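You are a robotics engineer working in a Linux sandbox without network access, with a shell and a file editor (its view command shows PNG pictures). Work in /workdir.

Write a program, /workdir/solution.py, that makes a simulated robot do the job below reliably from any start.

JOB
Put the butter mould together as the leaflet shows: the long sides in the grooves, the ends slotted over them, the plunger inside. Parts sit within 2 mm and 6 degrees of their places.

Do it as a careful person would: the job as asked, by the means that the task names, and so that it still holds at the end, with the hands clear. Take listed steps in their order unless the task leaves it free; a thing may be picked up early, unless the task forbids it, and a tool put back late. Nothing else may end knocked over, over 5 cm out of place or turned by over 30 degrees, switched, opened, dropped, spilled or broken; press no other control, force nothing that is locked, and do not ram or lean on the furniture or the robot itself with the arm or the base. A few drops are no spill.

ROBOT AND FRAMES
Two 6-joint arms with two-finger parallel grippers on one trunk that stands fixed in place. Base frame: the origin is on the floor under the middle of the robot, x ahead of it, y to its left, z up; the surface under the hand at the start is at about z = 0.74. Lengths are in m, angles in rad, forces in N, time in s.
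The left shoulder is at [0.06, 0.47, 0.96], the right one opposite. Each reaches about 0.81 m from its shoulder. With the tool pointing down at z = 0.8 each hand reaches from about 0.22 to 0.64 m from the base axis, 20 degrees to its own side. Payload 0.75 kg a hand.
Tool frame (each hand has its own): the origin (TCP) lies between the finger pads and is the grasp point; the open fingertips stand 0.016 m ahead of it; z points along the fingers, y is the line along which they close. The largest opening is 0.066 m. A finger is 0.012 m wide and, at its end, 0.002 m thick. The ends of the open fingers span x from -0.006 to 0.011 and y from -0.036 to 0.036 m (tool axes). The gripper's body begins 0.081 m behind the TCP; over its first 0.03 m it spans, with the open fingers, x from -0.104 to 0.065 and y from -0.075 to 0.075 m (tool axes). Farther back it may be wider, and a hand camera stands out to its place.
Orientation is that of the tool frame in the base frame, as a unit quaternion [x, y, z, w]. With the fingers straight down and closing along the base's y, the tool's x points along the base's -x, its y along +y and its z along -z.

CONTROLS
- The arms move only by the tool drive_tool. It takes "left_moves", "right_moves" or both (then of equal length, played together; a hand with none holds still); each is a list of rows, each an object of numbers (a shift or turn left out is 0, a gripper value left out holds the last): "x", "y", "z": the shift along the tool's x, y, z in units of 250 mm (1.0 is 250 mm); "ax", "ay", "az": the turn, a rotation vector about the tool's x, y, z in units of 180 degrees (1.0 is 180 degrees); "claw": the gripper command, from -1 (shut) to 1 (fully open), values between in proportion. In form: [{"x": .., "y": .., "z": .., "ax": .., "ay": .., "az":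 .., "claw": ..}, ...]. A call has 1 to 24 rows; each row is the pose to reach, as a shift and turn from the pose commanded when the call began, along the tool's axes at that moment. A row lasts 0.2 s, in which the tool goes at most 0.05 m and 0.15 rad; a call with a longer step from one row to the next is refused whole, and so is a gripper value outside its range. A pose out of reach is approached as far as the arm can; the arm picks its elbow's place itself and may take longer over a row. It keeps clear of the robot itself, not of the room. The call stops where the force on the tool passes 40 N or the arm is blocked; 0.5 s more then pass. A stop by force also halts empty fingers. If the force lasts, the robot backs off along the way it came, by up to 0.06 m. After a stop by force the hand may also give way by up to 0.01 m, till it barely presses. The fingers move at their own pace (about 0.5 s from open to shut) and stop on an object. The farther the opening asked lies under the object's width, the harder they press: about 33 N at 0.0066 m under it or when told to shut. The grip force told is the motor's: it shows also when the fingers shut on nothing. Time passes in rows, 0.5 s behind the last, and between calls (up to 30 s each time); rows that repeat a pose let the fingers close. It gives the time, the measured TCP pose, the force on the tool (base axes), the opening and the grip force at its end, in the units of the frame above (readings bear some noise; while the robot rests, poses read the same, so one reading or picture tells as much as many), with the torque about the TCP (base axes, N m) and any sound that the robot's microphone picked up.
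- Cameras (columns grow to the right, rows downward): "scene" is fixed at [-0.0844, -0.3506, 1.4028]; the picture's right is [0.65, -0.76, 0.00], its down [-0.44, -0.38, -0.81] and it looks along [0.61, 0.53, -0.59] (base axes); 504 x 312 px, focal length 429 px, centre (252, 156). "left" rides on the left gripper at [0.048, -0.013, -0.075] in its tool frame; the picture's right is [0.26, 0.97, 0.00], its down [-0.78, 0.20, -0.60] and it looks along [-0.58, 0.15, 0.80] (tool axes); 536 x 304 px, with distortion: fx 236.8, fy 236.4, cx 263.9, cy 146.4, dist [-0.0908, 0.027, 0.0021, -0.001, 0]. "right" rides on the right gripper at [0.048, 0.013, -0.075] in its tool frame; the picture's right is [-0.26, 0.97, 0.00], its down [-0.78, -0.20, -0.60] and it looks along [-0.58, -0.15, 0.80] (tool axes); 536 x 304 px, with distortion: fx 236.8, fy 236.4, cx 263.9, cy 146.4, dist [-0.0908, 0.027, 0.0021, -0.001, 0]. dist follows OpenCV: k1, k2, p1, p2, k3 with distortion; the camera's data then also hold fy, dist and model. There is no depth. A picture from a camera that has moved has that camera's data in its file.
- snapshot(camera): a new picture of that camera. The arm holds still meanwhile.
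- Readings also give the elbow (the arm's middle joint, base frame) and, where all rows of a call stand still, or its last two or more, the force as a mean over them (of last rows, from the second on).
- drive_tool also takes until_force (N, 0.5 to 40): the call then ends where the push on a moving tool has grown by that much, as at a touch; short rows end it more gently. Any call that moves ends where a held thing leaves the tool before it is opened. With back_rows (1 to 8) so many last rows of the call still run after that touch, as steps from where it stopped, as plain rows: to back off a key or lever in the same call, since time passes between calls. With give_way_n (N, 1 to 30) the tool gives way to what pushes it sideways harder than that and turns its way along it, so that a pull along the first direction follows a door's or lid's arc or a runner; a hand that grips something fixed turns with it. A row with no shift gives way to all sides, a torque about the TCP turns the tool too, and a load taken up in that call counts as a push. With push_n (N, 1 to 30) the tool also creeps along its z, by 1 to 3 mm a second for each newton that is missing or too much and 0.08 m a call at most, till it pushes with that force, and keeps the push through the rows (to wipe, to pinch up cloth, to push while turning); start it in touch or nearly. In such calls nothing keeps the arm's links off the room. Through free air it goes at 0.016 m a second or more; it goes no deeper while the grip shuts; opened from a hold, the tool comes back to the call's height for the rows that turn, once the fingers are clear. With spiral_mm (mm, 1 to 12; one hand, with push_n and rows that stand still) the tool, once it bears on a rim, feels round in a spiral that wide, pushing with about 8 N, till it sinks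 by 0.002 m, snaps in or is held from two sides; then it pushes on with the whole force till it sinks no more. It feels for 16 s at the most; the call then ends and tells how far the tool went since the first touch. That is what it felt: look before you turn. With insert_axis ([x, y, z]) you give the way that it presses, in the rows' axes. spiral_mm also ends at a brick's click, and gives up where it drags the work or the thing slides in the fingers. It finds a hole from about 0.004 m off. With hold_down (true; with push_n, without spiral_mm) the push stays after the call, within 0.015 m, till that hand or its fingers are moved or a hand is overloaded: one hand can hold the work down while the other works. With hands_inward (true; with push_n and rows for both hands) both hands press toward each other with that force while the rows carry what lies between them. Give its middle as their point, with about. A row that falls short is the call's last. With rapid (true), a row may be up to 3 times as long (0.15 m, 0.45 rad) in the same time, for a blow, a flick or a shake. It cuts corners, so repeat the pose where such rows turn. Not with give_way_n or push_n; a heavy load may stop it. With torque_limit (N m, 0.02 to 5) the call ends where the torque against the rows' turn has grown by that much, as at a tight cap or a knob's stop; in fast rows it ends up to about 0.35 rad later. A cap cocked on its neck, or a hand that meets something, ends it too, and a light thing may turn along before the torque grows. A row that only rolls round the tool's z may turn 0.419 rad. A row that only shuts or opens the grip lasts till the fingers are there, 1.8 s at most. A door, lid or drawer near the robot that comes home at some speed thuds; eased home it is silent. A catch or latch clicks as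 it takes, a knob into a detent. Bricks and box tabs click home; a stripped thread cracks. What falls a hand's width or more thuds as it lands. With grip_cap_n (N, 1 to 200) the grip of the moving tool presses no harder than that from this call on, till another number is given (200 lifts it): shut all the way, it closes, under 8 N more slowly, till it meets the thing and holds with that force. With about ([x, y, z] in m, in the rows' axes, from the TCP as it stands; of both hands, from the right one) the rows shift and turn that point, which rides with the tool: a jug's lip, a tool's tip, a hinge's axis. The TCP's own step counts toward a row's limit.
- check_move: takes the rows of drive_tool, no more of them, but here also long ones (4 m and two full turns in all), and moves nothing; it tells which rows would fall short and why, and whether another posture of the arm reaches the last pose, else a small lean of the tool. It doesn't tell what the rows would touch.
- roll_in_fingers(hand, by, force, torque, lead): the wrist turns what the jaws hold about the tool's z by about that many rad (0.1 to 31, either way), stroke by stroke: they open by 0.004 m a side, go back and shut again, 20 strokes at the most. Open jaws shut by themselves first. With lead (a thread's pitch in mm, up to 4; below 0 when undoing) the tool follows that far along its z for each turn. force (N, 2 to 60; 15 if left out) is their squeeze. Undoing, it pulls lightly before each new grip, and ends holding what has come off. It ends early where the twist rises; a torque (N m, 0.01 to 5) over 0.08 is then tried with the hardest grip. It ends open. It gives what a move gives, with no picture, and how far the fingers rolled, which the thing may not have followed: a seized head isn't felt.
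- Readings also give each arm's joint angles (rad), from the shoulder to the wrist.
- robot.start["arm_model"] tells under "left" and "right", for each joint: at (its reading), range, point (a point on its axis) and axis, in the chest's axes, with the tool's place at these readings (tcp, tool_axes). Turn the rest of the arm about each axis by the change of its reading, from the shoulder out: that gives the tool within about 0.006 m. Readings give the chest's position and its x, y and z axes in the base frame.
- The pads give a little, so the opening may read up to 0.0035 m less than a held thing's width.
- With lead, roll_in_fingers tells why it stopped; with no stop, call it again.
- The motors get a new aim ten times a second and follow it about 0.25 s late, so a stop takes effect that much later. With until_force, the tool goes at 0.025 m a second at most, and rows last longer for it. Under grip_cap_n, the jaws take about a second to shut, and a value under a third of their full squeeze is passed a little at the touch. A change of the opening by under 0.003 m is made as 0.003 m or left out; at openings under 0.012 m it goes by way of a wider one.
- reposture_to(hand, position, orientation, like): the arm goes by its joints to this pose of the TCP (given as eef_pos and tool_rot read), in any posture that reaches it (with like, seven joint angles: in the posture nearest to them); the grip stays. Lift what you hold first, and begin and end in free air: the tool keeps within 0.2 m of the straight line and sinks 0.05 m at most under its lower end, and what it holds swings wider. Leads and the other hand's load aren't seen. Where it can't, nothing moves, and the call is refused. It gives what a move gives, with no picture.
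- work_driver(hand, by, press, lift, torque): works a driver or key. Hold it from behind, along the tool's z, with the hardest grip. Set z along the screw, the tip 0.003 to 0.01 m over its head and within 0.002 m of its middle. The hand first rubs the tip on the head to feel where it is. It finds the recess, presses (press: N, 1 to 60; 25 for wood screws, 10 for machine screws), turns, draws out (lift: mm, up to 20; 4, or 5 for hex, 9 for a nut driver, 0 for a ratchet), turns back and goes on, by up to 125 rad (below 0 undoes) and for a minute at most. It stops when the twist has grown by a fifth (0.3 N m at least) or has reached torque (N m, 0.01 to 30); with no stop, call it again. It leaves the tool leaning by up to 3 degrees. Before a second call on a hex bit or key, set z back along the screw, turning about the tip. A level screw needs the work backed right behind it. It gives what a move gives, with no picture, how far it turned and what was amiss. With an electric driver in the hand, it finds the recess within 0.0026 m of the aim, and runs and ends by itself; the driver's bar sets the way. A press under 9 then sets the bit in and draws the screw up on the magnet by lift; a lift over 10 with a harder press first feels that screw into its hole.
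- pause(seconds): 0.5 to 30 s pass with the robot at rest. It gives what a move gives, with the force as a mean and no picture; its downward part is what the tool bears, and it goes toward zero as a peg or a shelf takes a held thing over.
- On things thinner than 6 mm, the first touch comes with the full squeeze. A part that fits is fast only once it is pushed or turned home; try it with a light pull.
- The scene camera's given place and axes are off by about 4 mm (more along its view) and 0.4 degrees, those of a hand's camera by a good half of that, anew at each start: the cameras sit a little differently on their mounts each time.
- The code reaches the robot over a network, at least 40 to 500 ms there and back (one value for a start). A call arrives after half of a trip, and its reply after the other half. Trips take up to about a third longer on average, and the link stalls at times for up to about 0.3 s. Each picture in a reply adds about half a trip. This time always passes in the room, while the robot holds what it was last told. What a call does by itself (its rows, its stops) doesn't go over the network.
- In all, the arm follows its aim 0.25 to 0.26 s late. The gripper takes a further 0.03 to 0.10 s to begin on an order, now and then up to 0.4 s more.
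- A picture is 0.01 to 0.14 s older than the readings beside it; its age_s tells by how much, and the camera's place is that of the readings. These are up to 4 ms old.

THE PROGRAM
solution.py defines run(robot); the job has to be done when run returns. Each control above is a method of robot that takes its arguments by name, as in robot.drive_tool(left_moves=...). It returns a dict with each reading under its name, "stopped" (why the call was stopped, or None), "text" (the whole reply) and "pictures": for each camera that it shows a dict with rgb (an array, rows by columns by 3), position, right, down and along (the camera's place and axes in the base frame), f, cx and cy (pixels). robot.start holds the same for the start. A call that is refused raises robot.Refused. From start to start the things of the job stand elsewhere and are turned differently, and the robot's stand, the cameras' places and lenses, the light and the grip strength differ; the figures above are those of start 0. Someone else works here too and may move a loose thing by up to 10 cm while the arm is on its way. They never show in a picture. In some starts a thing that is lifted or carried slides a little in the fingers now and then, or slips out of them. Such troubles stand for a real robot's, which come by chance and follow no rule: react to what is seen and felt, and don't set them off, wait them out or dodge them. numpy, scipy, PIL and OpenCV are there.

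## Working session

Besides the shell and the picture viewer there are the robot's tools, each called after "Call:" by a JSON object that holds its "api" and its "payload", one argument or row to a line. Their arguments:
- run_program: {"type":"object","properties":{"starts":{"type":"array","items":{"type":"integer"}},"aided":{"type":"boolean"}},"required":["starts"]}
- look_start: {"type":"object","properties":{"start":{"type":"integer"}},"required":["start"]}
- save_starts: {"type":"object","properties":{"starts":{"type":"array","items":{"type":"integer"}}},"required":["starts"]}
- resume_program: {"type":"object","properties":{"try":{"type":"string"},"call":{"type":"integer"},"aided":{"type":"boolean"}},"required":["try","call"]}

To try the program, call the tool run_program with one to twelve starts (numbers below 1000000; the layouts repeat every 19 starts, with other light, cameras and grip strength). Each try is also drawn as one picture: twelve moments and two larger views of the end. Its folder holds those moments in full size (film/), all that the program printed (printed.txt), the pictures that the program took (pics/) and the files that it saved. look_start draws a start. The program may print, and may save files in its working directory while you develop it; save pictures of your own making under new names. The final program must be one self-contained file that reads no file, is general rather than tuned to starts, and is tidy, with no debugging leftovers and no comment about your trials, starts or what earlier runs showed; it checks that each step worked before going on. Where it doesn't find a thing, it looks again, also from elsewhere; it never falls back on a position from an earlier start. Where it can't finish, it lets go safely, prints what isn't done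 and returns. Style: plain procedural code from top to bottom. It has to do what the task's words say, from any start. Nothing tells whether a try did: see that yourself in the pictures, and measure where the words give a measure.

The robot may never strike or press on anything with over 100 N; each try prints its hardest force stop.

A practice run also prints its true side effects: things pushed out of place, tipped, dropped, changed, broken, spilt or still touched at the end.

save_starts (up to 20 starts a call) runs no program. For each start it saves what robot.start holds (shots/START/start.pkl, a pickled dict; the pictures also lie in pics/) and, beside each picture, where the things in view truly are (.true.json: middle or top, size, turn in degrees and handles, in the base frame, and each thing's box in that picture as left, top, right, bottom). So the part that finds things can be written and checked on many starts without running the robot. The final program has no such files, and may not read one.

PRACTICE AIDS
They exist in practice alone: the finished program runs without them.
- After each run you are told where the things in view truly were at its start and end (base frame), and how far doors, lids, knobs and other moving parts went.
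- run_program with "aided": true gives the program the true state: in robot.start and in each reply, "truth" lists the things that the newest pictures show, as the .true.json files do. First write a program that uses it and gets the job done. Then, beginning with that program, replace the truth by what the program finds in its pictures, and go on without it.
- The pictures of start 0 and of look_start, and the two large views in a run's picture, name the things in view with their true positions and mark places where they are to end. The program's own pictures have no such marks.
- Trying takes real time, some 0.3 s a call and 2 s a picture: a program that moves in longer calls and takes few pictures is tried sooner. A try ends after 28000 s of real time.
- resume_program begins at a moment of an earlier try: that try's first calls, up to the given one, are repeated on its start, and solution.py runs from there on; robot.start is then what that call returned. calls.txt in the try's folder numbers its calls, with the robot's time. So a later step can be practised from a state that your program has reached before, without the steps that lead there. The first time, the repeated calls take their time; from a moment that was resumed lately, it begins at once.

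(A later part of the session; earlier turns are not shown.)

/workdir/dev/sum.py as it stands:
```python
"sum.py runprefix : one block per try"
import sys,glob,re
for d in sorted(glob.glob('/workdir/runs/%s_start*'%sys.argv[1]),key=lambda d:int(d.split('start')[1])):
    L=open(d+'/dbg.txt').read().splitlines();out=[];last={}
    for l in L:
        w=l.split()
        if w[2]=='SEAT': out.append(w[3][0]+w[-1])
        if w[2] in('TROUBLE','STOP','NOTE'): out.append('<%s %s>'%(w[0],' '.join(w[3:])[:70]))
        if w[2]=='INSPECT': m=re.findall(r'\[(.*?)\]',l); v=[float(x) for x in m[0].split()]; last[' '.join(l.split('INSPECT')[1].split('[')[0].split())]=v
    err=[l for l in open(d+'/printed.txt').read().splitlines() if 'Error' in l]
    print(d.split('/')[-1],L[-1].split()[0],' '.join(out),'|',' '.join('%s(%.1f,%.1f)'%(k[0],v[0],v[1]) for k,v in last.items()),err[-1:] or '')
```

```bash
cd /workdir; python dev/sum.py 019; cut -c1-170 runs/019_start1/dbg.txt | sed -n 1,140p
```

```text
019_start0 c284 l5.3 l-1.5 l0.9 e6.4 e5.3 e29.6 e13.0 <c208 the base has moved> <c220 the base has moved> <c232 the base has moved> <c246 the base has moved> <c260 the base has moved> <c274 the base has moved> | l(-0.3,-0.3) l(0.1,-0.3) 
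019_start1 c282 l1.0 l0.6 e-0.5 e1.5 <c218 the plunger has moved> p1.6 | l(0.4,-0.2) l(-0.4,0.3) e(-0.6,-1.3) e(-0.2,-0.4) p(1.7,0.5) 
019_start2 c246 l1.5 l0.1 e0.4 e0.6 p3.4 | l(0.2,-0.7) l(0.5,-0.3) e(-0.5,-1.1) e(-0.7,-0.7) p(1.7,-1.0) 
019_start3 c223 l-0.4 l0.3 e34.7 e14.5 <c163 the base has moved> <c173 the base has moved> <c183 the base has moved> <c193 the base has moved> <c203 the base has moved> <c213 the base has moved> | l(0.5,-0.4) l(-0.2,-0.6) 
019_start4 c183 <c11 the base has moved> l0.7 l0.3 <c133 the base has moved> <c143 the base has moved> <c153 the base has moved> <c163 the base has moved> <c173 the base has moved> | l(0.1,-0.3) l(0.2,-0.1) 
019_start5 c237 l0.1 l0.7 <c93 the end rack has moved> <c116 the end rack isn't where it was> <c149 the end rack wasn't found> <c170 the end rack has moved> <c193 the end rack isn't where it was> <c226 the end rack wasn't found> | l(-0.7,-0.5) l(-0.8,-0.0) 
c7 p2 sight left base ok fits 1 m1.00 s371 z1.4 moved [-1.2 -1.9 -0.0 | 0.00 -0.00 1.62] sd 0.12 0.15 0.30 0.32 0.20 0.08
c9 p3 sight left base ok fits 1 m0.97 s357 z1.9 moved [1.0 2.3 -0.0 | -0.00 0.00 -0.79] sd 0.08 0.11 0.16 0.17 0.13 0.07
c11 p4 sight left base ok fits 1 m0.95 s315 z1.4 moved [0.6 -0.7 -0.0 | -0.00 0.00 -0.04] sd 0.05 0.07 0.09 0.10 0.07 0.05
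c13 p5 sight left base ok fits 1 m0.95 s311 z0.5 moved [-0.0 0.0 -0.0 | 0.00 -0.00 0.01] sd 0.05 0.06 0.08 0.08 0.06 0.04
c15 p6 sight left base ok fits 1 m0.95 s304 z1.0 moved [0.3 0.2 0.0 | -0.00 0.00 -0.15] sd 0.05 0.06 0.08 0.08 0.05 0.04
c17 p7 sight left base ok fits 1 m0.95 s302 z0.7 moved [0.3 -0.1 0.0 | 0.00 0.00 -0.20] sd 0.05 0.06 0.08 0.07 0.05 0.05
c19 p8 sight left base ok fits 1 m0.95 s307 z0.3 moved [0.0 0.0 0.0 | 0.00 0.00 -0.02] sd 0.05 0.06 0.08 0.07 0.04 0.04
c26 p9 sight left base ok fits 1 m1.00 s304 z0.8 moved [2.2 1.9 0.0 | -0.00 -0.00 -0.35] sd 0.13 0.15 0.32 0.25 0.18 0.09
c26 p9 CHECKPOINT fetch long 2
c28 p10 sight left long rack ok fits 1 m0.98 s222 z1.7 moved [-0.2 2.5 0.0 | 0.01 -0.00 0.26] sd 0.23 0.17 0.37 0.16 0.19 0.09
c30 p11 sight left long rack ok fits 1 m0.98 s236 z1.4 moved [-0.2 -0.4 0.0 | 0.00 -0.00 -0.29] sd 0.13 0.12 0.20 0.11 0.13 0.07
c32 p12 sight left long rack ok fits 1 m0.96 s299 z1.2 moved [-0.7 -0.1 0.0 | 0.00 -0.00 -0.04] sd 0.08 0.09 0.09 0.08 0.07 0.04
c35 p13 part long 2 ok m0.98 s113 moved [0.9 0.4 0.7 | -0.10 -0.30 -0.11] sd 0.40 0.11 0.41 0.15 0.32 0.09 true-est [2. 3. 0.] tilt 0
c35 p13 CHECKPOINT fit_in long 2
c37 p14 sight left base ok fits 1 m0.98 s178 z1.5 moved [1.2 -3.4 -0.0 | 0.01 -0.00 -0.24] sd 0.14 0.28 0.66 0.29 0.28 0.16
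c37 p14 part long 2 ok m0.95 s100 moved [0.2 -0.0 -0.1 | 0.01 -0.18 -0.10] sd 0.44 0.13 0.44 0.17 0.34 0.10 true-est [ 0.  2. -3.] tilt 1
c39 p15 sight left base ok fits 1 m0.99 s185 z1.6 moved [-1.1 -1.3 0.0 | 0.01 -0.00 0.20] sd 0.10 0.11 0.21 0.19 0.15 0.09
c39 p15 part long 2 ok m0.92 s80 moved [0.2 0.0 -0.1 | 0.11 -0.16 -0.06] sd 0.45 0.16 0.47 0.20 0.36 0.11 true-est [ 1.  3. -1.] tilt 0
c41 p16 sight left base ok fits 1 m1.00 s139 z1.8 moved [-0.6 -0.9 0.0 | 0.01 0.00 -0.11] sd 0.56 0.10 0.17 0.15 0.15 0.14
c41 p16 part long 2 ok m0.92 s81 moved [0.2 0.2 -0.2 | 0.29 -0.14 -0.05] sd 0.46 0.15 0.47 0.19 0.37 0.11 true-est [ 2.  3. -1.] tilt 0
c41 p16 HOVER 0 [ 0.28 -0.86  8.42 -0.44 -0.05 -0.09]
c43 p17 sight left base ok fits 1 m1.00 s140 z0.8 moved [-0.3 -0.3 0.0 | 0.00 0.00 -0.05] sd 0.52 0.09 0.15 0.13 0.13 0.11
c43 p17 part long 2 ok m0.90 s78 moved [0.3 0.2 -0.2 | 0.30 -0.24 -0.00] sd 0.47 0.15 0.48 0.19 0.37 0.11 true-est [ 2.  3. -2.] tilt 0
c43 p17 HOVER 1 [ 0.09 -0.79  7.74 -0.31  0.16  0.25]
c45 p18 sight left base ok fits 1 m1.00 s139 z0.6 moved [-0.3 -0.1 0.0 | 0.00 -0.00 -0.03] sd 0.50 0.09 0.15 0.12 0.13 0.11
c45 p18 part long 2 ok m0.93 s83 moved [0.3 0.3 -0.0 | 0.37 -0.28 0.09] sd 0.46 0.15 0.47 0.19 0.36 0.10 true-est [ 3.  2. -1.] tilt 0
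c45 p18 HOVER 2 [ 0.88 -1.01  9.23 -0.21  0.   -0.08]
c47 p19 sight left base ok fits 1 m0.98 s139 z0.5 moved [-0.2 -0.1 0.0 | 0.00 -0.00 -0.02] sd 0.50 0.09 0.15 0.11 0.12 0.11
c47 p19 part long 2 ok m0.93 s73 moved [0.3 0.3 -0.0 | 0.42 -0.26 0.07] sd 0.47 0.23 0.48 0.25 0.37 0.10 true-est [ 3.  2. -1.] tilt 0
c47 p19 HOVER 3 [ 0.32 -0.33  9.1  -0.08  0.18 -0.06]
c48 p19 DOWN 5.1 [ 0.39  0.08  7.63 -0.03  0.16 -0.03]
c49 p19 DOWN 1.1 [ 0.49  0.43  3.8  -0.02  0.16 -0.03]
c50 p19 DOWN -2.9 [ 2.15  0.38  1.04  0.01 -0.1  -0.04]
c50 p19 SEAT long 2 0 1.0
c53 p19 CHECKPOINT inspect
c55 p20 sight left base ok fits 1 m0.97 s231 z1.6 moved [0.4 -0.4 0.0 | 0.00 -0.00 -0.13] sd 0.15 0.09 0.20 0.14 0.14 0.09
c55 p20 part long 2 ok m0.80 s19 moved [-1.5 -0.3 -0.0 | -0.03 -0.03 -0.01] sd 0.34 0.47 0.30 0.29 0.20 0.43 true-est [ 2.  3. -0.] tilt 0
c55 p20 VIEW long 2 0.80 [ 0.51  0.08 -0.01 -0.03 -0.04  0.06]
c57 p21 sight left base ok fits 1 m0.97 s309 z2.2 moved [0.4 1.4 -0.0 | -0.00 0.00 0.27] sd 0.10 0.09 0.19 0.19 0.18 0.08
c57 p21 part long 2 ok m0.95 s61 moved [-0.4 -0.1 0.0 | 0.03 0.00 0.01] sd 0.35 0.45 0.29 0.29 0.19 0.39 true-est [ 1.  2. -0.] tilt 0
c57 p21 VIEW long 2 0.95 [ 1.8   0.51  0.01  0.01  0.   -0.12]
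c57 p21 INSPECT long 2 [ 1.06  0.05  0.24 -0.01 -0.13 -0.1 ] [1.1 33.5 15.0 | 0.00 0.00 0.00]
c57 p21 CHECKPOINT fetch long 1
c59 p22 sight left long rack ok fits 1 m0.97 s120 z0.8 moved [-0.8 1.2 -0.0 | 0.00 -0.00 0.11] sd 0.29 0.27 0.60 0.22 0.21 0.15
c61 p23 sight left long rack ok fits 1 m0.98 s149 z0.9 moved [0.6 0.5 -0.0 | -0.00 0.00 -0.11] sd 0.18 0.12 0.33 0.13 0.18 0.09
c63 p24 sight left long rack ok fits 1 m0.95 s179 z1.0 moved [-0.5 0.1 0.0 | -0.00 -0.00 -0.03] sd 0.12 0.08 0.17 0.09 0.11 0.06
c66 p25 part long 1 ok m0.97 s107 moved [-0.2 -0.3 0.5 | -0.20 0.09 -0.40] sd 0.43 0.12 0.44 0.16 0.33 0.10 true-est [ 1.  1. -0.] tilt 0
c66 p25 CHECKPOINT fit_in long 1
c68 p26 sight left base ok fits 1 m0.98 s149 z1.2 moved [-0.4 2.1 -0.0 | -0.00 -0.01 -0.47] sd 0.12 0.21 0.39 0.19 0.18 0.13
c68 p26 part long 1 ok m0.89 s79 moved [-0.0 0.0 -0.1 | 0.03 0.00 -0.10] sd 0.48 0.17 0.48 0.21 0.36 0.11 true-est [ 2.  1. -1.] tilt 0
c70 p27 sight left base ok fits 1 m0.95 s184 z1.1 moved [-0.5 0.1 0.0 | -0.01 -0.00 -0.11] sd 0.09 0.14 0.24 0.15 0.13 0.09
c70 p27 part long 1 ok m0.89 s80 moved [-0.1 0.1 0.1 | 0.13 0.05 0.02] sd 0.49 0.13 0.49 0.19 0.37 0.12 true-est [ 2. -0. -1.] tilt 0
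c72 p28 sight left base ok fits 1 m0.97 s146 z0.7 moved [-0.1 -0.1 0.0 | -0.00 0.00 -0.04] sd 0.13 0.11 0.12 0.13 0.11 0.14
c72 p28 part long 1 ok m0.93 s89 moved [-0.2 0.2 0.1 | 0.38 0.13 0.01] sd 0.48 0.12 0.48 0.18 0.36 0.11 true-est [ 1.  1. -1.] tilt 1
c72 p28 HOVER 0 [ 1.34  0.96  9.18  0.01 -0.26  0.13]
c74 p29 sight left base ok fits 1 m0.96 s134 z0.5 moved [0.1 0.0 -0.0 | 0.00 0.00 0.00] sd 0.11 0.11 0.11 0.11 0.09 0.13
c74 p29 part long 1 ok m0.88 s74 moved [-0.0 0.2 0.0 | 0.31 0.03 -0.05] sd 0.48 0.16 0.48 0.21 0.36 0.12 true-est [ 1.  1. -0.] tilt 1
c74 p29 HOVER 1 [ 0.69 -0.97  8.23 -0.07 -0.12 -0.07]
c77 p30 sight left base ok fits 1 m0.95 s136 z0.3 moved [-0.0 -0.0 0.0 | 0.00 -0.00 -0.00] sd 0.11 0.11 0.11 0.10 0.08 0.12
c77 p30 part long 1 ok m0.92 s69 moved [-0.1 0.3 0.1 | 0.52 0.08 0.02] sd 0.49 0.24 0.49 0.27 0.37 0.12 true-est [ 1.  1. -1.] tilt 0
c77 p30 HOVER 3 [ 0.74 -0.1   9.62 -0.04  0.1  -0.02]
c78 p30 DOWN 5.6 [0.81 0.5  6.93 0.   0.01 0.07]
c79 p30 DOWN 1.6 [ 1.06  0.13  2.49 -0.01  0.    0.06]
c80 p30 DOWN -2.4 [ 0.92  0.18  0.71 -0.06 -0.15  0.16]
c81 p30 DOWN -6.4 [ 1.05  0.2   0.61 -0.06 -0.15  0.16]
c81 p30 SEAT long 1 0 0.6
c84 p30 CHECKPOINT inspect
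c86 p31 sight left base ok fits 1 m0.96 s197 z2.4 moved [0.1 -2.3 0.0 | 0.01 -0.00 0.43] sd 0.14 0.10 0.21 0.12 0.11 0.08
c86 p31 part long 1 ok m0.88 s59 moved [0.1 -0.3 0.2 | 0.03 -0.05 0.27] sd 0.25 0.31 0.28 0.27 0.18 0.16 true-est [3. 2. 0.] tilt 0
c86 p31 VIEW long 1 0.88 [ 1.   -0.11  0.2   0.03 -0.07  0.35]
c86 p31 part long 2 ok m0.89 s23 moved [-0.2 -0.2 -0.0 | -0.02 0.01 -0.12] sd 0.32 0.45 0.30 0.28 0.20 0.41 true-est [ 3.  1. -0.] tilt 0
c86 p31 VIEW long 2 0.89 [ 0.58 -0.15  0.03 -0.02 -0.01 -0.04]
c88 p32 sight left base ok fits 1 m0.95 s261 z2.3 moved [0.1 -0.6 0.0 | 0.01 -0.00 0.08] sd 0.10 0.09 0.19 0.12 0.14 0.09
c88 p32 part long 1 ok m0.85 s48 moved [-0.8 -0.1 0.0 | -0.06 0.01 -0.06] sd 0.24 0.35 0.29 0.28 0.19 0.25 true-est [3. 2. 0.] tilt 0
c88 p32 VIEW long 1 0.85 [ 0.23  0.06  0.07 -0.08  0.   -0.12]
c88 p32 part long 2 ok m0.96 s60 moved [0.1 0.0 0.1 | -0.03 0.02 -0.21] sd 0.37 0.43 0.28 0.29 0.20 0.38 true-est [ 3.  2. -0.] tilt 0
c88 p32 VIEW long 2 0.96 [ 1.2   0.08  0.13 -0.04  0.01 -0.27]
c88 p32 INSPECT long 1 [ 0.61  0.07  0.38 -0.    0.05  0.16] [0.6 -33.4 15.0 | 0.00 0.00 0.00]
c88 p32 INSPECT long 2 [ 0.8  -0.19  0.23 -0.04 -0.04 -0.13] [0.8 33.3 15.0 | 0.00 0.00 0.00]
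c88 p32 CHECKPOINT fetch end 2
c92 p33 sight right end rack ok fits 1 m0.95 s200 z0.8 moved [-2.0 -2.3 -0.0 | 0.00 -0.00 -0.20] sd 0.30 0.30 0.45 0.26 0.39 0.16
c94 p34 sight right end rack ok fits 1 m0.97 s125 z1.0 moved [1.5 1.5 -0.0 | 0.00 0.00 0.31] sd 0.40 0.17 0.22 0.20 0.44 0.12
c96 p35 sight right end rack ok fits 1 m0.95 s141 z0.6 moved [-0.1 -0.5 0.0 | 0.00 -0.00 0.08] sd 0.18 0.11 0.11 0.13 0.25 0.07
c99 p36 part end 2 ok m0.98 s75 moved [0.5 -0.1 0.4 | 0.17 -0.39 0.23] sd 0.42 0.13 0.47 0.20 0.62 0.15 true-est [1. 2. 0.] tilt 0
c102 p37 part end 2 ok m0.99 s59 moved [-0.0 0.1 0.1 | 0.05 -0.12 0.16] sd 0.41 0.14 0.45 0.19 0.62 0.16 true-est [ 1. -0. -1.] tilt 0
c111 p38 sight left end 2 ok fits 1 m1.00 s91 z0.7 moved [-3.0 -0.7 -0.0 | -0.00 0.00 -0.34] sd 0.26 0.65 1.26 0.29 0.29 0.36
c113 p39 sight left end 2 ok fits 1 m0.99 s110 z1.1 moved [0.1 1.8 0.0 | -0.00 -0.00 0.22] sd 1.22 0.13 1.38 0.19 0.32 0.12
c115 p40 sight left end 2 ok fits 1 m0.98 s132 z0.8 moved [-0.1 -0.4 -0.0 | 0.00 0.00 -0.01] sd 0.47 0.10 0.38 0.12 0.28 0.08
c118 p41 part end 2 ok m0.99 s77 moved [-0.2 -0.2 0.7 | -0.02 0.33 -0.18] sd 0.45 0.13 0.41 0.17 0.54 0.13 true-est [ 3. -0.  1.] tilt 0
c118 p41 CHECKPOINT fit_in end 2
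c121 p42 sight left base ok fits 1 m0.99 s178 z2.0 moved [-2.8 -1.8 0.0 | 0.01 -0.00 -0.27] sd 0.18 0.16 0.49 0.17 0.24 0.11
c121 p42 part end 2 ok m0.99 s67 moved [-0.1 -0.0 0.2 | -0.13 -0.18 0.03] sd 0.48 0.20 0.44 0.24 0.58 0.14 true-est [ 5.  2. -1.] tilt 1
c123 p43 sight left base ok fits 1 m0.95 s215 z0.8 moved [-0.5 -0.0 0.0 | 0.00 -0.00 0.01] sd 0.13 0.10 0.29 0.12 0.17 0.08
c123 p43 part end 2 ok m0.99 s66 moved [0.1 0.0 0.3 | -0.10 -0.25 0.03] sd 0.49 0.19 0.46 0.23 0.59 0.14 true-est [ 6.  1. -0.] tilt 0
c125 p44 sight left base ok fits 1 m0.94 s215 z1.4 moved [-0.8 0.0 0.0 | -0.00 -0.00 0.11] sd 0.10 0.13 0.19 0.10 0.12 0.07
c125 p44 part end 2 ok m0.99 s62 moved [-0.0 0.0 0.1 | -0.08 -0.06 0.01] sd 0.55 0.19 0.48 0.23 0.65 0.15 true-est [6. 1. 1.] tilt 0
c125 p44 HOVER 0 [-1.06 -1.45 53.56 -0.6   0.08 -0.01]
c127 p45 sight left base ok fits 1 m0.95 s220 z0.5 moved [-0.2 -0.1 0.0 | -0.00 -0.00 0.03] sd 0.10 0.12 0.18 0.09 0.10 0.07
c127 p45 part end 2 ok m0.99 s63 moved [-0.0 0.0 0.1 | -0.08 -0.08 0.00] sd 0.57 0.19 0.48 0.23 0.67 0.16 true-est [6. 1. 1.] tilt 1
c127 p45 HOVER 1 [-0.67 -0.14 55.06  0.07  0.27 -0.18]
c128 p45 DOWN 51.1 [-0.19 -0.18 51.79  0.01  0.23 -0.09]
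c129 p45 DOWN 47.1 [-0.2   0.33 48.09  0.01  0.23 -0.09]
c130 p45 DOWN 43.1 [-0.28  0.36 43.59  0.17  0.31 -0.09]
c131 p45 DOWN 39.1 [ 0.13 -0.37 39.21  0.04  0.24 -0.09]
c132 p45 DOWN 35.1 [-0.05 -0.02 35.91  0.19  0.32 -0.09]
c133 p45 DOWN 31.1 [ 0.31  0.63 32.2   0.16  0.21 -0.09]
c134 p45 DOWN 27.1 [ 1.34  0.2  27.82 -0.01  0.02  0.01]
c135 p45 DOWN 23.1 [ 1.31  0.95 25.1   0.22 -0.04  0.01]
c136 p45 DOWN 19.1 [ 1.04  1.13 20.8   0.26  0.07  0.01]
c137 p45 DOWN 15.1 [ 1.78  0.8  15.81  0.09 -0.11  0.  ]
c138 p45 DOWN 11.1 [ 1.46  1.05 12.61  0.1  -0.11  0.  ]
c139 p45 DOWN 7.1 [ 0.96  1.14  9.1   0.25 -0.04 -0.11]
c140 p45 DOWN 3.1 [ 0.45  0.77  5.    0.18  0.11 -0.1 ]
c141 p45 DOWN -0.9 [ 0.75  0.81  0.3   0.08  0.15 -0.1 ]
c142 p45 DOWN -4.9 [ 0.68  1.1  -0.51  0.19  0.11  0.  ]
c142 p45 SEAT end 2 0 -0.5
c145 p45 CHECKPOINT inspect
c148 p46 sight left base ok fits 1 m0.97 s233 z2.0 moved [1.2 1.4 -0.0 | 0.00 -0.01 -0.10] sd 0.14 0.11 0.16 0.11 0.13 0.09
c148 p46 part long 1 ok m0.95 s58 moved [-0.2 -0.1 0.0 | -0.01 -0.00 0.15] sd 0.26 0.33 0.28 0.28 0.18 0.18 true-est [5. 1. 0.] tilt 0
c148 p46 VIEW long 1 0.95 [ 0.15  0.03  0.05 -0.01 -0.01  0.24]
c148 p46 part long 2 ok m0.87 s27 moved [-0.5 -0.0 0.0 | -0.02 0.01 -0.10] sd 0.32 0.44 0.30 0.28 0.19 0.36 true-est [ 4.  0. -0.] tilt 0
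c148 p46 VIEW long 2 0.87 [ 0.02 -0.18  0.03 -0.02  0.   -0.01]
c148 p46 part end 2 ok m0.99 s48 moved [-0.3 0.2 0.0 | 0.05 0.01 0.41] sd 0.38 0.45 0.29 0.28 0.20 0.54 true-est [4. 2. 1.] tilt 1
c148 p46 VIEW end 2 0.99 [-0.89 -1.36  0.05  0.04  0.02  0.5 ]
c150 p47 sight left base ok fits 1 m0.97 s294 z1.6 moved [-0.4 0.4 -0.0 | 0.00 -0.01 -0.08] sd 0.09 0.09 0.16 0.10 0.12 0.08
c150 p47 part long 1 ok m0.92 s51 moved [-0.6 -0.1 0.0 | -0.09 0.03 -0.27] sd 0.25 0.36 0.29 0.28 0.19 0.25 true-est [5. 0. 0.] tilt 0
c150 p47 VIEW long 1 0.92 [-0.2   0.13  0.09 -0.11  0.03 -0.34]
c150 p47 part long 2 ok m0.98 s51 moved [-1.2 0.1 0.1 | -0.03 0.03 -0.45] sd 0.42 0.43 0.29 0.29 0.20 0.41 true-est [ 4. -0. -0.] tilt 0
c150 p47 VIEW long 2 0.98 [-0.45  0.09  0.11 -0.05  0.03 -0.52]
c150 p47 part end 2 ok m0.94 s39 moved [-0.1 0.3 0.1 | 0.03 -0.05 0.22] sd 0.27 0.34 0.28 0.28 0.19 0.25 true-est [4. 1. 1.] tilt 1
c150 p47 VIEW end 2 0.94 [-0.76 -1.34  0.12  0.03 -0.03  0.15]
c150 p47 INSPECT long 1 [-0.11  0.17  0.28 -0.05  0.11 -0.01] [-0.1 -33.3 15.0 | 0.00 0.00 0.00]
c150 p47 INSPECT long 2 [-0.09 -0.18  0.17 -0.04  0.05 -0.  ] [-0.1 33.3 15.0 | 0.00 0.00 0.00]
c150 p47 INSPECT end 2 [-0.76 -1.37  0.1   0.04  0.    0.21] [56.4 -0.8 22.0 | 0.00 0.00 90.00]
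c150 p47 CHECKPOINT fetch end 1
c154 p48 sight right end rack ok fits 1 m0.98 s91 z0.8 moved [0.3 0.3 -0.0 | 0.00 -0.00 0.09] sd 0.35 0.34 0.64 0.22 0.28 0.21
c156 p49 sight right end rack ok fits 1 m0.97 s110 z0.8 moved [-0.8 -0.9 0.0 | 0.00 -0.00 -0.02] sd 0.33 0.17 0.38 0.15 0.33 0.13
c158 p50 sight right end rack ok fits 1 m0.93 s134 z1.1 moved [-0.5 -0.5 0.0 | 0.00 -0.00 -0.00] sd 0.12 0.12 0.19 0.10 0.26 0.09
c161 p51 part end 1 ok m0.97 s74 moved [1.1 0.1 1.6 | 0.44 -0.66 0.14] sd 0.61 0.12 0.48 0.19 0.53 0.14 true-est [2. 1. 2.] tilt 0
c164 p52 part end 1 ok m0.98 s58 moved [-0.0 0.1 0.5 | -0.11 0.21 -0.06] sd 0.67 0.12 0.48 0.18 0.56 0.17 true-est [ 2. -0.  0.] tilt 0
```

```bash
cd /workdir; cat dev/t_slide.py dev/t_hold.py dev/knob.py dev/ov.py dev/e6.py; cat runs/019_start1/printed.txt | tail -20; ls runs/019_start1 runs/019_start1/film
```

```text
import sys,re
sys.argv,args=sys.argv[:1],sys.argv[1:]
exec(open('/workdir/dev/t_hold.py').read().split("if __name__")[0])
def about(grip,*sd):
    A=np.kron(np.eye(2),grip[:3,:3]);A[:3,3:]=np.cross(grip[:3,3],grip[:3,:3].T).T
    return A@spread_of(*sd)@A.T
for d in args:
    txt=open(d+'/dbg.txt').read();cur=None;lastc=-99;lastk=None
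    for e,f,k in held(d):
        v=make_view(e['picture']);hide_fingers(v,*e['fingers']);tool=e['fingers'][0]
        line=re.search(r'c%d p%d part %s.*true-est (.*)'%(e['call'],e['n'],k),txt)
        new=e['n']-lastc>2 or k!=lastk;lastc=e['n'];lastk=k
        if new: cur=f['guess'];print()
        elif e['n']%3: continue
        grip=inv(cur)@tool;res=[]
        t=fit_edges(v,SHAPES[k],cur,about(grip,.3*MM,.5*MM,.3*MM,.5*DEG,.2*DEG,.5*DEG),f['others'],(4,4,3,2.5))
        for z in(0,4,8,12,16,-4):
            g=tool@shift(z=z*MM)@inv(tool)@cur
            res.append(fit_edges(v,SHAPES[k],g,about(inv(g)@tool,1.5*MM,.5*MM,4*MM,2*DEG,3*DEG,.7*DEG),f['others']))
        b=max(res,key=lambda r:r['match']+r['support']/400)
        c=np.array([0,0,.028]);o=carry(inv(f['guess'])@b['pose'],c)-c
        print(d[-1],'p%d'%e['n'],k[0],'stay %.2f/%.0f |'%(t['match'],t['support']),' '.join('%.2f/%.0f@%.0f'%(r['match'],r['support'],-(carry(inv(cur)@r['pose'],c)-c)[2]/MM) for r in res),'| new-old',np.round(o/MM,1),np.round(to_vector(inv(f['guess'])@b['pose'])[3:]/DEG,1),line and line.group(1))
        if b['match']+b['support']/400>t['match']+t['support']/400+.04: cur=b['pose']
import sys,pickle
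exec(open('/workdir/src/p1.py').read()+open('/workdir/src/p2.py').read())
np.set_printoptions(linewidth=200,suppress=True,precision=2)
def held(d):
    for e in pickle.load(open(d+'/log.pkl','rb')):
        for f in e['fits']:
            b=f['shape']['boxes'];k=[k for k in('long','end','plunger') if b.shape==SHAPES[k]['boxes'].shape and abs(b-SHAPES[k]['boxes']).max()<1e-5]
            if k and not f['k'] and not f['a'] and 'fingers' in e and abs(e['fingers'][1]-(.028 if k[0]=='plunger' else .01))<.004: yield e,f,k[0]
if __name__=='__main__':
  for d in sys.argv[1:]:
    R={}
    for e,f,k in held(d):
        v=make_view(e['picture']);hide_fingers(v,*e['fingers']);g=f['guess'];grip=inv(g)@e['fingers'][0]
        # prior about the TCP
        S=spread_of(1.5*MM,.5*MM,5*MM,2*DEG,3*DEG,.7*DEG);Rm=grip[:3,:3];p=grip[:3,3]
        A=np.zeros((6,6));A[:3,:3]=A[3:,3:]=Rm;A[:3,3:]=np.cross(p,Rm.T).T
        fit=fit_edges(v,SHAPES[k],g,A@S@A.T,f['others'])
        o=to_vector(inv(g)@fit['pose'])/np.repeat([MM,DEG],3)*([1,1,1,1,1,1] if grip[0,0]>0 else [-1,-1,1,-1,-1,1])
        R.setdefault(k,[]).append(np.r_[o,fit['match'],np.sqrt(np.diag(fit['spread']))/np.repeat([MM,DEG],3)])
    for k,r in R.items(): r=np.array(r);print(d[-7:],k,len(r),'mean',r.mean(0)[:7],'sd',r.std(0)[:6],'claimed',r.mean(0)[7:])
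import sys,pickle
exec(open('/workdir/dev/ov.py').read().split("if __name__")[0])
from scipy.optimize import least_squares
def contour(eye,r,h,zc,n=40):
    R=np.array([r,r,h]);e=(eye-[0,0,zc])/R;u=np.cross(e,[0,0,1]);u/=norm(u);w=np.cross(e,u)/norm(e);a=np.arange(n)*2*np.pi/n
    return [0,0,zc]+R*(e/(e@e)+np.sqrt(1-1/(e@e))*(np.outer(np.cos(a),u)+np.outer(np.sin(a),w)))
D=[];ims=[]
for d in('019_start1','019_start2','017_start9'):
    for e in pickle.load(open('runs/'+d+'/log.pkl','rb')):
        for f in e['fits']:
            b=f['shape']['boxes']
            if b.shape==(7,2,3) and abs(b[0,1,1]-.0275)<1e-4 and 'start' in f['k'] and f['fit']['match']>.9:
                v=make_view(e['picture']);hide_fingers(v,*e['fingers']);D.append((v,f['fit']['pose']))
print(len(D));p=np.array([14,11,76.])
for it in range(4):
    obs=[]
    for v,P in D:
        c=carry(P,contour(inv(P)[:3,3],*p*MM));px=project(v,c);t=np.roll(px,-1,0)-np.roll(px,1,0);n=t[:,::-1]*[1,-1]/norm(t,axis=1)[:,None]
        off,cl=match_edges(v,px,n,np.zeros((len(px),3)),5 if it<2 else 3);obs.append((px+off[:,None]*n,n,cl))
    def res(p): return np.concatenate([((project(v,carry(P,contour(inv(P)[:3,3],*p*MM)))-q)*n).sum(1)*cl for (v,P),(q,n,cl) in zip(D,obs)])
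    s=least_squares(res,p,loss='cauchy',f_scale=.7);p=s.x;print(p,np.median(abs(s.fun[s.fun!=0])))
for v,P in D[:12]:
    im=np.clip(v['linear']**(1/2.2)*np.array([112,126,98.])*1.1,0,255).astype(np.uint8);px=project(v,carry(P,contour(inv(P)[:3,3],*p*MM)));c=px.mean(0);r=max(np.ptp(px,axis=0))*.9
    k=100/r;M=np.array([[k,0,100-k*c[0]],[0,k,100-k*c[1]]]);im=cv2.warpAffine(im,M,(200,200),flags=cv2.INTER_CUBIC)
    for q in (px-c)*k+100: cv2.circle(im,tuple(np.round(q).astype(int)),1,(0,255,255),-1)
    ims.append(im)
while len(ims)%6: ims.append(ims[0]*0)
Image.fromarray(np.vstack([np.hstack(ims[i:i+6]) for i in range(0,len(ims),6)])).save('dev/z1.png')
"ov.py rundir cols scale n... : pictures with fitted edges (n = picture number, a-b ranges; r suffix raw)"
import sys,pickle
exec(open('/workdir/src/p1.py').read()+open('/workdir/src/p2.py').read())
from PIL import Image
def overlay(e,k=1,raw=False):
    v=make_view(e['picture'])
    if 'fingers' in e: hide_fingers(v,*e['fingers'])
    lin=v['linear']**(1/2.2)*np.array([112,126,98.]);im=np.clip(lin*1.1,0,255).astype(np.uint8)
    if not raw: im[~v['valid']]=im[~v['valid']]//2+np.array([0,0,50],np.uint8)
    im=cv2.resize(im,None,fx=k,fy=k,interpolation=cv2.INTER_CUBIC)
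    for f in ([] if raw else e['fits']):
        P=f['fit']['pose'];sh=f['shape'];ch,change,w=visible_edges(v,sh,P,f['others'])
        if not len(ch): continue
        pts=carry(P,sh['points'][ch]);px=project(v,pts);n,_=edge_normals(v,pts,sh['tangents'][ch]@P[:3,:3].T)
        off,clear=match_edges(v,px,n,change,2.5)
        for p,o,c,ww in zip(px,off,clear,w):
            col=(0,255,255) if c>.3 and abs(o)<1 else (255,0,0) if c>.3 else (255,0,255)
            q=((p+.5)*k-.5).round().astype(int);im[q[1]:q[1]+1+(k>1.4),q[0]:q[0]+1+(k>1.4)]=col
    cv2.putText(im,'p%d c%d '%(e['n'],e['call'])+' '.join('%.2f'%f['fit']['match'] for f in e['fits']),(4,16),0,.5,(255,255,0),1,cv2.LINE_AA)
    return cv2.resize(im,(int(600*k),int(336*k))) if im.shape[1]!=int(600*k) else im
if __name__=='__main__':
    L={e['n']:e for e in pickle.load(open(sys.argv[1]+'/log.pkl','rb'))};cols=int(sys.argv[2]);k=float(sys.argv[3]);ims=[]
    for a in sys.argv[4:]:
        raw=a.endswith('r');a=a.rstrip('r').split('-')
        ims+=[overlay(L[n],k,raw) for n in range(int(a[0]),int(a[-1])+1) if n in L]
    ims=[cv2.resize(i,ims[0].shape[1::-1]) for i in ims]
    while len(ims)%cols: ims.append(ims[0]*0)
    Image.fromarray(np.vstack([np.hstack(ims[i:i+cols]) for i in range(0,len(ims),cols)])).save('/workdir/dev/z1.png')

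def run(robot):
    cell, (name, mouth) = restore(robot, "017_start9", 25)
    arm = cell["arms"]["left"]
    def tool_over(h): return pose_of(cell, "base") @ mouth @ shift(z=h) @ grip_on(cell, arm, name)
    def seen():
        sight(cell, arm, take_view(arm), "base"); return held_off_place(cell, arm, name, mouth) / np.repeat([MM, DEG], 3)
    for k in range(24):
        mode = k % 3
        trim = arm["trim"].copy()
        settle(arm, tool_over(22 * MM))
        q0 = arm["joints"]; r0 = held_off_place(cell, arm, name, mouth) / np.repeat([MM, DEG], 3); a = seen(); new = arm["trim"].copy()
        if mode >= 1: arm["trim"] = trim
        if mode == 2: arm["side"] = arm["side"] * [0, 1, 1, 0, 1, 0]
        move(arm, shift(z=-4 * MM) @ true_tool(arm, "goal"), step=2.1 * MM)
        q1 = arm["joints"]; b = seen()
        say("EXP", mode, "read", r0[:3], "seen", a[:3], "jump", (b - a)[:3], "dq", (q1 - q0) * 1000, "res", (arm["goal"] - q1) * 1000)
        arm["trim"] = new
the plunger has moved
cpu 15 s, pictures 81
runs/019_start1:
calls.txt
dbg.txt
film
film.png
log.pkl
pics
printed.txt
solution.py
state.pkl

runs/019_start1/film:
00_0s.png
01_22s.png
02_51s.png
03_78s.png
04_108s.png
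05_141s.png
06_176s.png
07_224s.png
08_279s.png
09_351s.png
10_436s.png
11_527s.png
```

```bash
cd /workdir; for d in 019_start1 019_start2 017_start9; do grep -n "plunger" runs/$d/dbg.txt | cut -c1-175 | tail -12; done; python dev/ov.py runs/019_start2 2 1.3 $(grep "VIEW plunger" runs/019_start2/dbg.txt | awk '{print substr($2,2)}')
```

```text
214:c246 p74 part plunger ok m0.96 s83 moved [0.3 0.1 -0.3 | -0.19 0.02 -0.07] sd 0.15 0.10 0.38 0.74 0.67 0.17 true-est [ 2.  1. -2.] tilt 1
216:c248 p75 part plunger ok m0.90 s29 moved [0.1 -0.0 -0.1 | -0.27 0.07 -0.12] sd 0.18 0.24 0.47 0.84 0.68 0.34 true-est [ 3.  1. -2.] tilt 1
218:c250 p76 part plunger ok m0.99 s31 moved [0.2 -0.1 -0.4 | -0.32 0.05 0.01] sd 0.15 0.23 0.41 0.80 0.68 0.30 true-est [ 3. -0. -2.] tilt 1
221:c253 p77 part plunger ok m0.99 s31 moved [0.2 -0.1 -0.4 | -0.34 0.05 0.01] sd 0.15 0.23 0.41 0.80 0.68 0.30 true-est [ 3. -0. -2.] tilt 1
224:c255 p78 part plunger ok m1.00 s32 moved [0.2 -0.2 -0.4 | -0.47 0.06 0.05] sd 0.15 0.23 0.41 0.80 0.68 0.30 true-est [ 3. -0. -1.] tilt 1
227:c257 p79 part plunger ok m0.98 s31 moved [0.2 -0.1 -0.4 | -0.41 0.06 -0.00] sd 0.16 0.23 0.42 0.81 0.68 0.31 true-est [ 3.  0. -2.] tilt 1
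244:c272 p79 SEAT plunger 0 1.6
247:c278 p80 part plunger FAILED m0.00 s0 moved [0.0 -0.0 0.0 | -0.00 -0.00 0.00] sd 1.50 1.50 0.30 0.30 0.20 1.00 true-est [-1.  2. -0.] tilt 0
248:c278 p80 VIEW plunger 0.00 [ 4.34  0.85  0.05 -0.   -0.   -0.02]
258:c280 p81 part plunger FAILED m0.82 s14 moved [-2.6 -0.4 -0.1 | -0.01 0.03 -0.44] sd 0.42 0.46 0.29 0.30 0.20 0.67 true-est [-0.  1. -0.] tilt 0
259:c280 p81 VIEW plunger 0.82 [ 1.51  0.51 -0.04 -0.03  0.03 -0.68]
268:c280 p81 INSPECT plunger [ 1.72  0.53 -0.01 -0.02  0.02 -0.47] [1.7 0.5 22.0 | 0.00 0.00 0.00]
192:c214 p66 sight left plunger ok fits 1 m0.96 s94 z0.4 moved [0.1 -0.1 0.0 | 0.00 0.00 0.01] sd 0.10 0.09 0.25 0.26 0.25 0.13
193:c217 p67 part plunger ok m0.97 s87 moved [0.2 0.3 0.9 | -0.06 -0.09 0.06] sd 0.12 0.10 0.29 0.76 0.68 0.18 true-est [3. 3. 1.] tilt 0
194:c217 p67 CHECKPOINT fit_in plunger
196:c219 p68 part plunger ok m0.98 s75 moved [-0.0 0.0 0.1 | 0.19 -0.03 -0.10] sd 0.16 0.10 0.37 0.81 0.68 0.19 true-est [ 3.  3. -1.] tilt 0
198:c221 p69 part plunger ok m0.91 s49 moved [-0.5 1.2 0.7 | 0.02 -0.03 -0.29] sd 0.33 0.12 0.69 0.91 0.69 0.20 true-est [ 3.  3. -2.] tilt 0
200:c223 p70 part plunger ok m0.90 s26 moved [0.5 -0.0 -0.5 | 0.15 0.03 0.13] sd 0.17 0.32 0.45 0.87 0.69 0.39 true-est [ 3.  2. -2.] tilt 0
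216:c237 p70 SEAT plunger 0 3.4
219:c242 p71 part plunger FAILED m0.00 s0 moved [0.0 -0.0 -0.0 | 0.00 -0.00 0.00] sd 1.50 1.50 0.30 0.30 0.20 1.00 true-est [ 4.  2. -0.] tilt 0
220:c242 p71 VIEW plunger 0.00 [ 1.32 -1.21  0.02 -0.    0.01  0.02]
230:c244 p72 part plunger FAILED m0.97 s13 moved [0.4 0.2 0.0 | -0.00 -0.00 0.12] sd 0.45 0.47 0.30 0.30 0.20 0.85 true-est [ 4.  4. -0.] tilt 0
231:c244 p72 VIEW plunger 0.97 [ 1.77 -0.97  0.02 -0.   -0.    0.2 ]
240:c244 p72 INSPECT plunger [ 1.73 -1.01  0.02 -0.    0.    0.11] [1.7 -1.0 22.0 | 0.00 0.00 0.00]
181:c235 p67 part plunger ok m0.99 s89 moved [1.0 0.3 1.2 | -0.06 -0.18 -0.01] sd 0.12 0.09 0.28 0.73 0.68 0.17
182:c235 p67 CHECKPOINT fit_in plunger
184:c237 p68 part plunger ok m0.96 s64 moved [0.0 -0.1 0.2 | 0.05 0.00 0.16] sd 0.43 0.14 0.90 0.83 0.69 0.19
186:c239 p69 part plunger ok m0.90 s49 moved [-1.2 0.3 1.5 | -0.03 -0.00 0.16] sd 0.32 0.12 0.65 0.93 0.69 0.19
188:c241 p70 part plunger ok m0.96 s28 moved [1.1 0.5 -1.5 | 0.11 0.09 0.02] sd 0.17 0.28 0.40 0.84 0.69 0.39
191:c243 p71 part plunger ok m0.84 s24 moved [0.0 0.2 -0.1 | -0.17 -0.00 -0.07] sd 0.17 0.34 0.40 0.86 0.69 0.41
195:c245 p71 CHECKPOINT lower_in plunger
212:c262 p72 part plunger FAILED m1.00 s8 moved [0.0 -0.0 0.0 | 0.04 -0.00 -0.04] sd 0.47 1.00 0.92 0.97 0.69 0.64
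213:c262 p72 SEAT plunger 0 [-2.29 -0.14  2.26  0.18  0.08  0.21]
215:c267 p73 part plunger FAILED m0.90 s12 moved [-0.1 -0.6 0.9 | -0.03 0.34 -0.12] sd 0.48 1.08 1.51 1.98 1.59 1.20
216:c267 p73 INSPECT plunger False [-2.36 -0.7   0.91 -0.03  0.34 -0.12]
217:c267 p73 plunger [-2.4 -0.7 22.0 | -0.00 0.00 -0.00]
```

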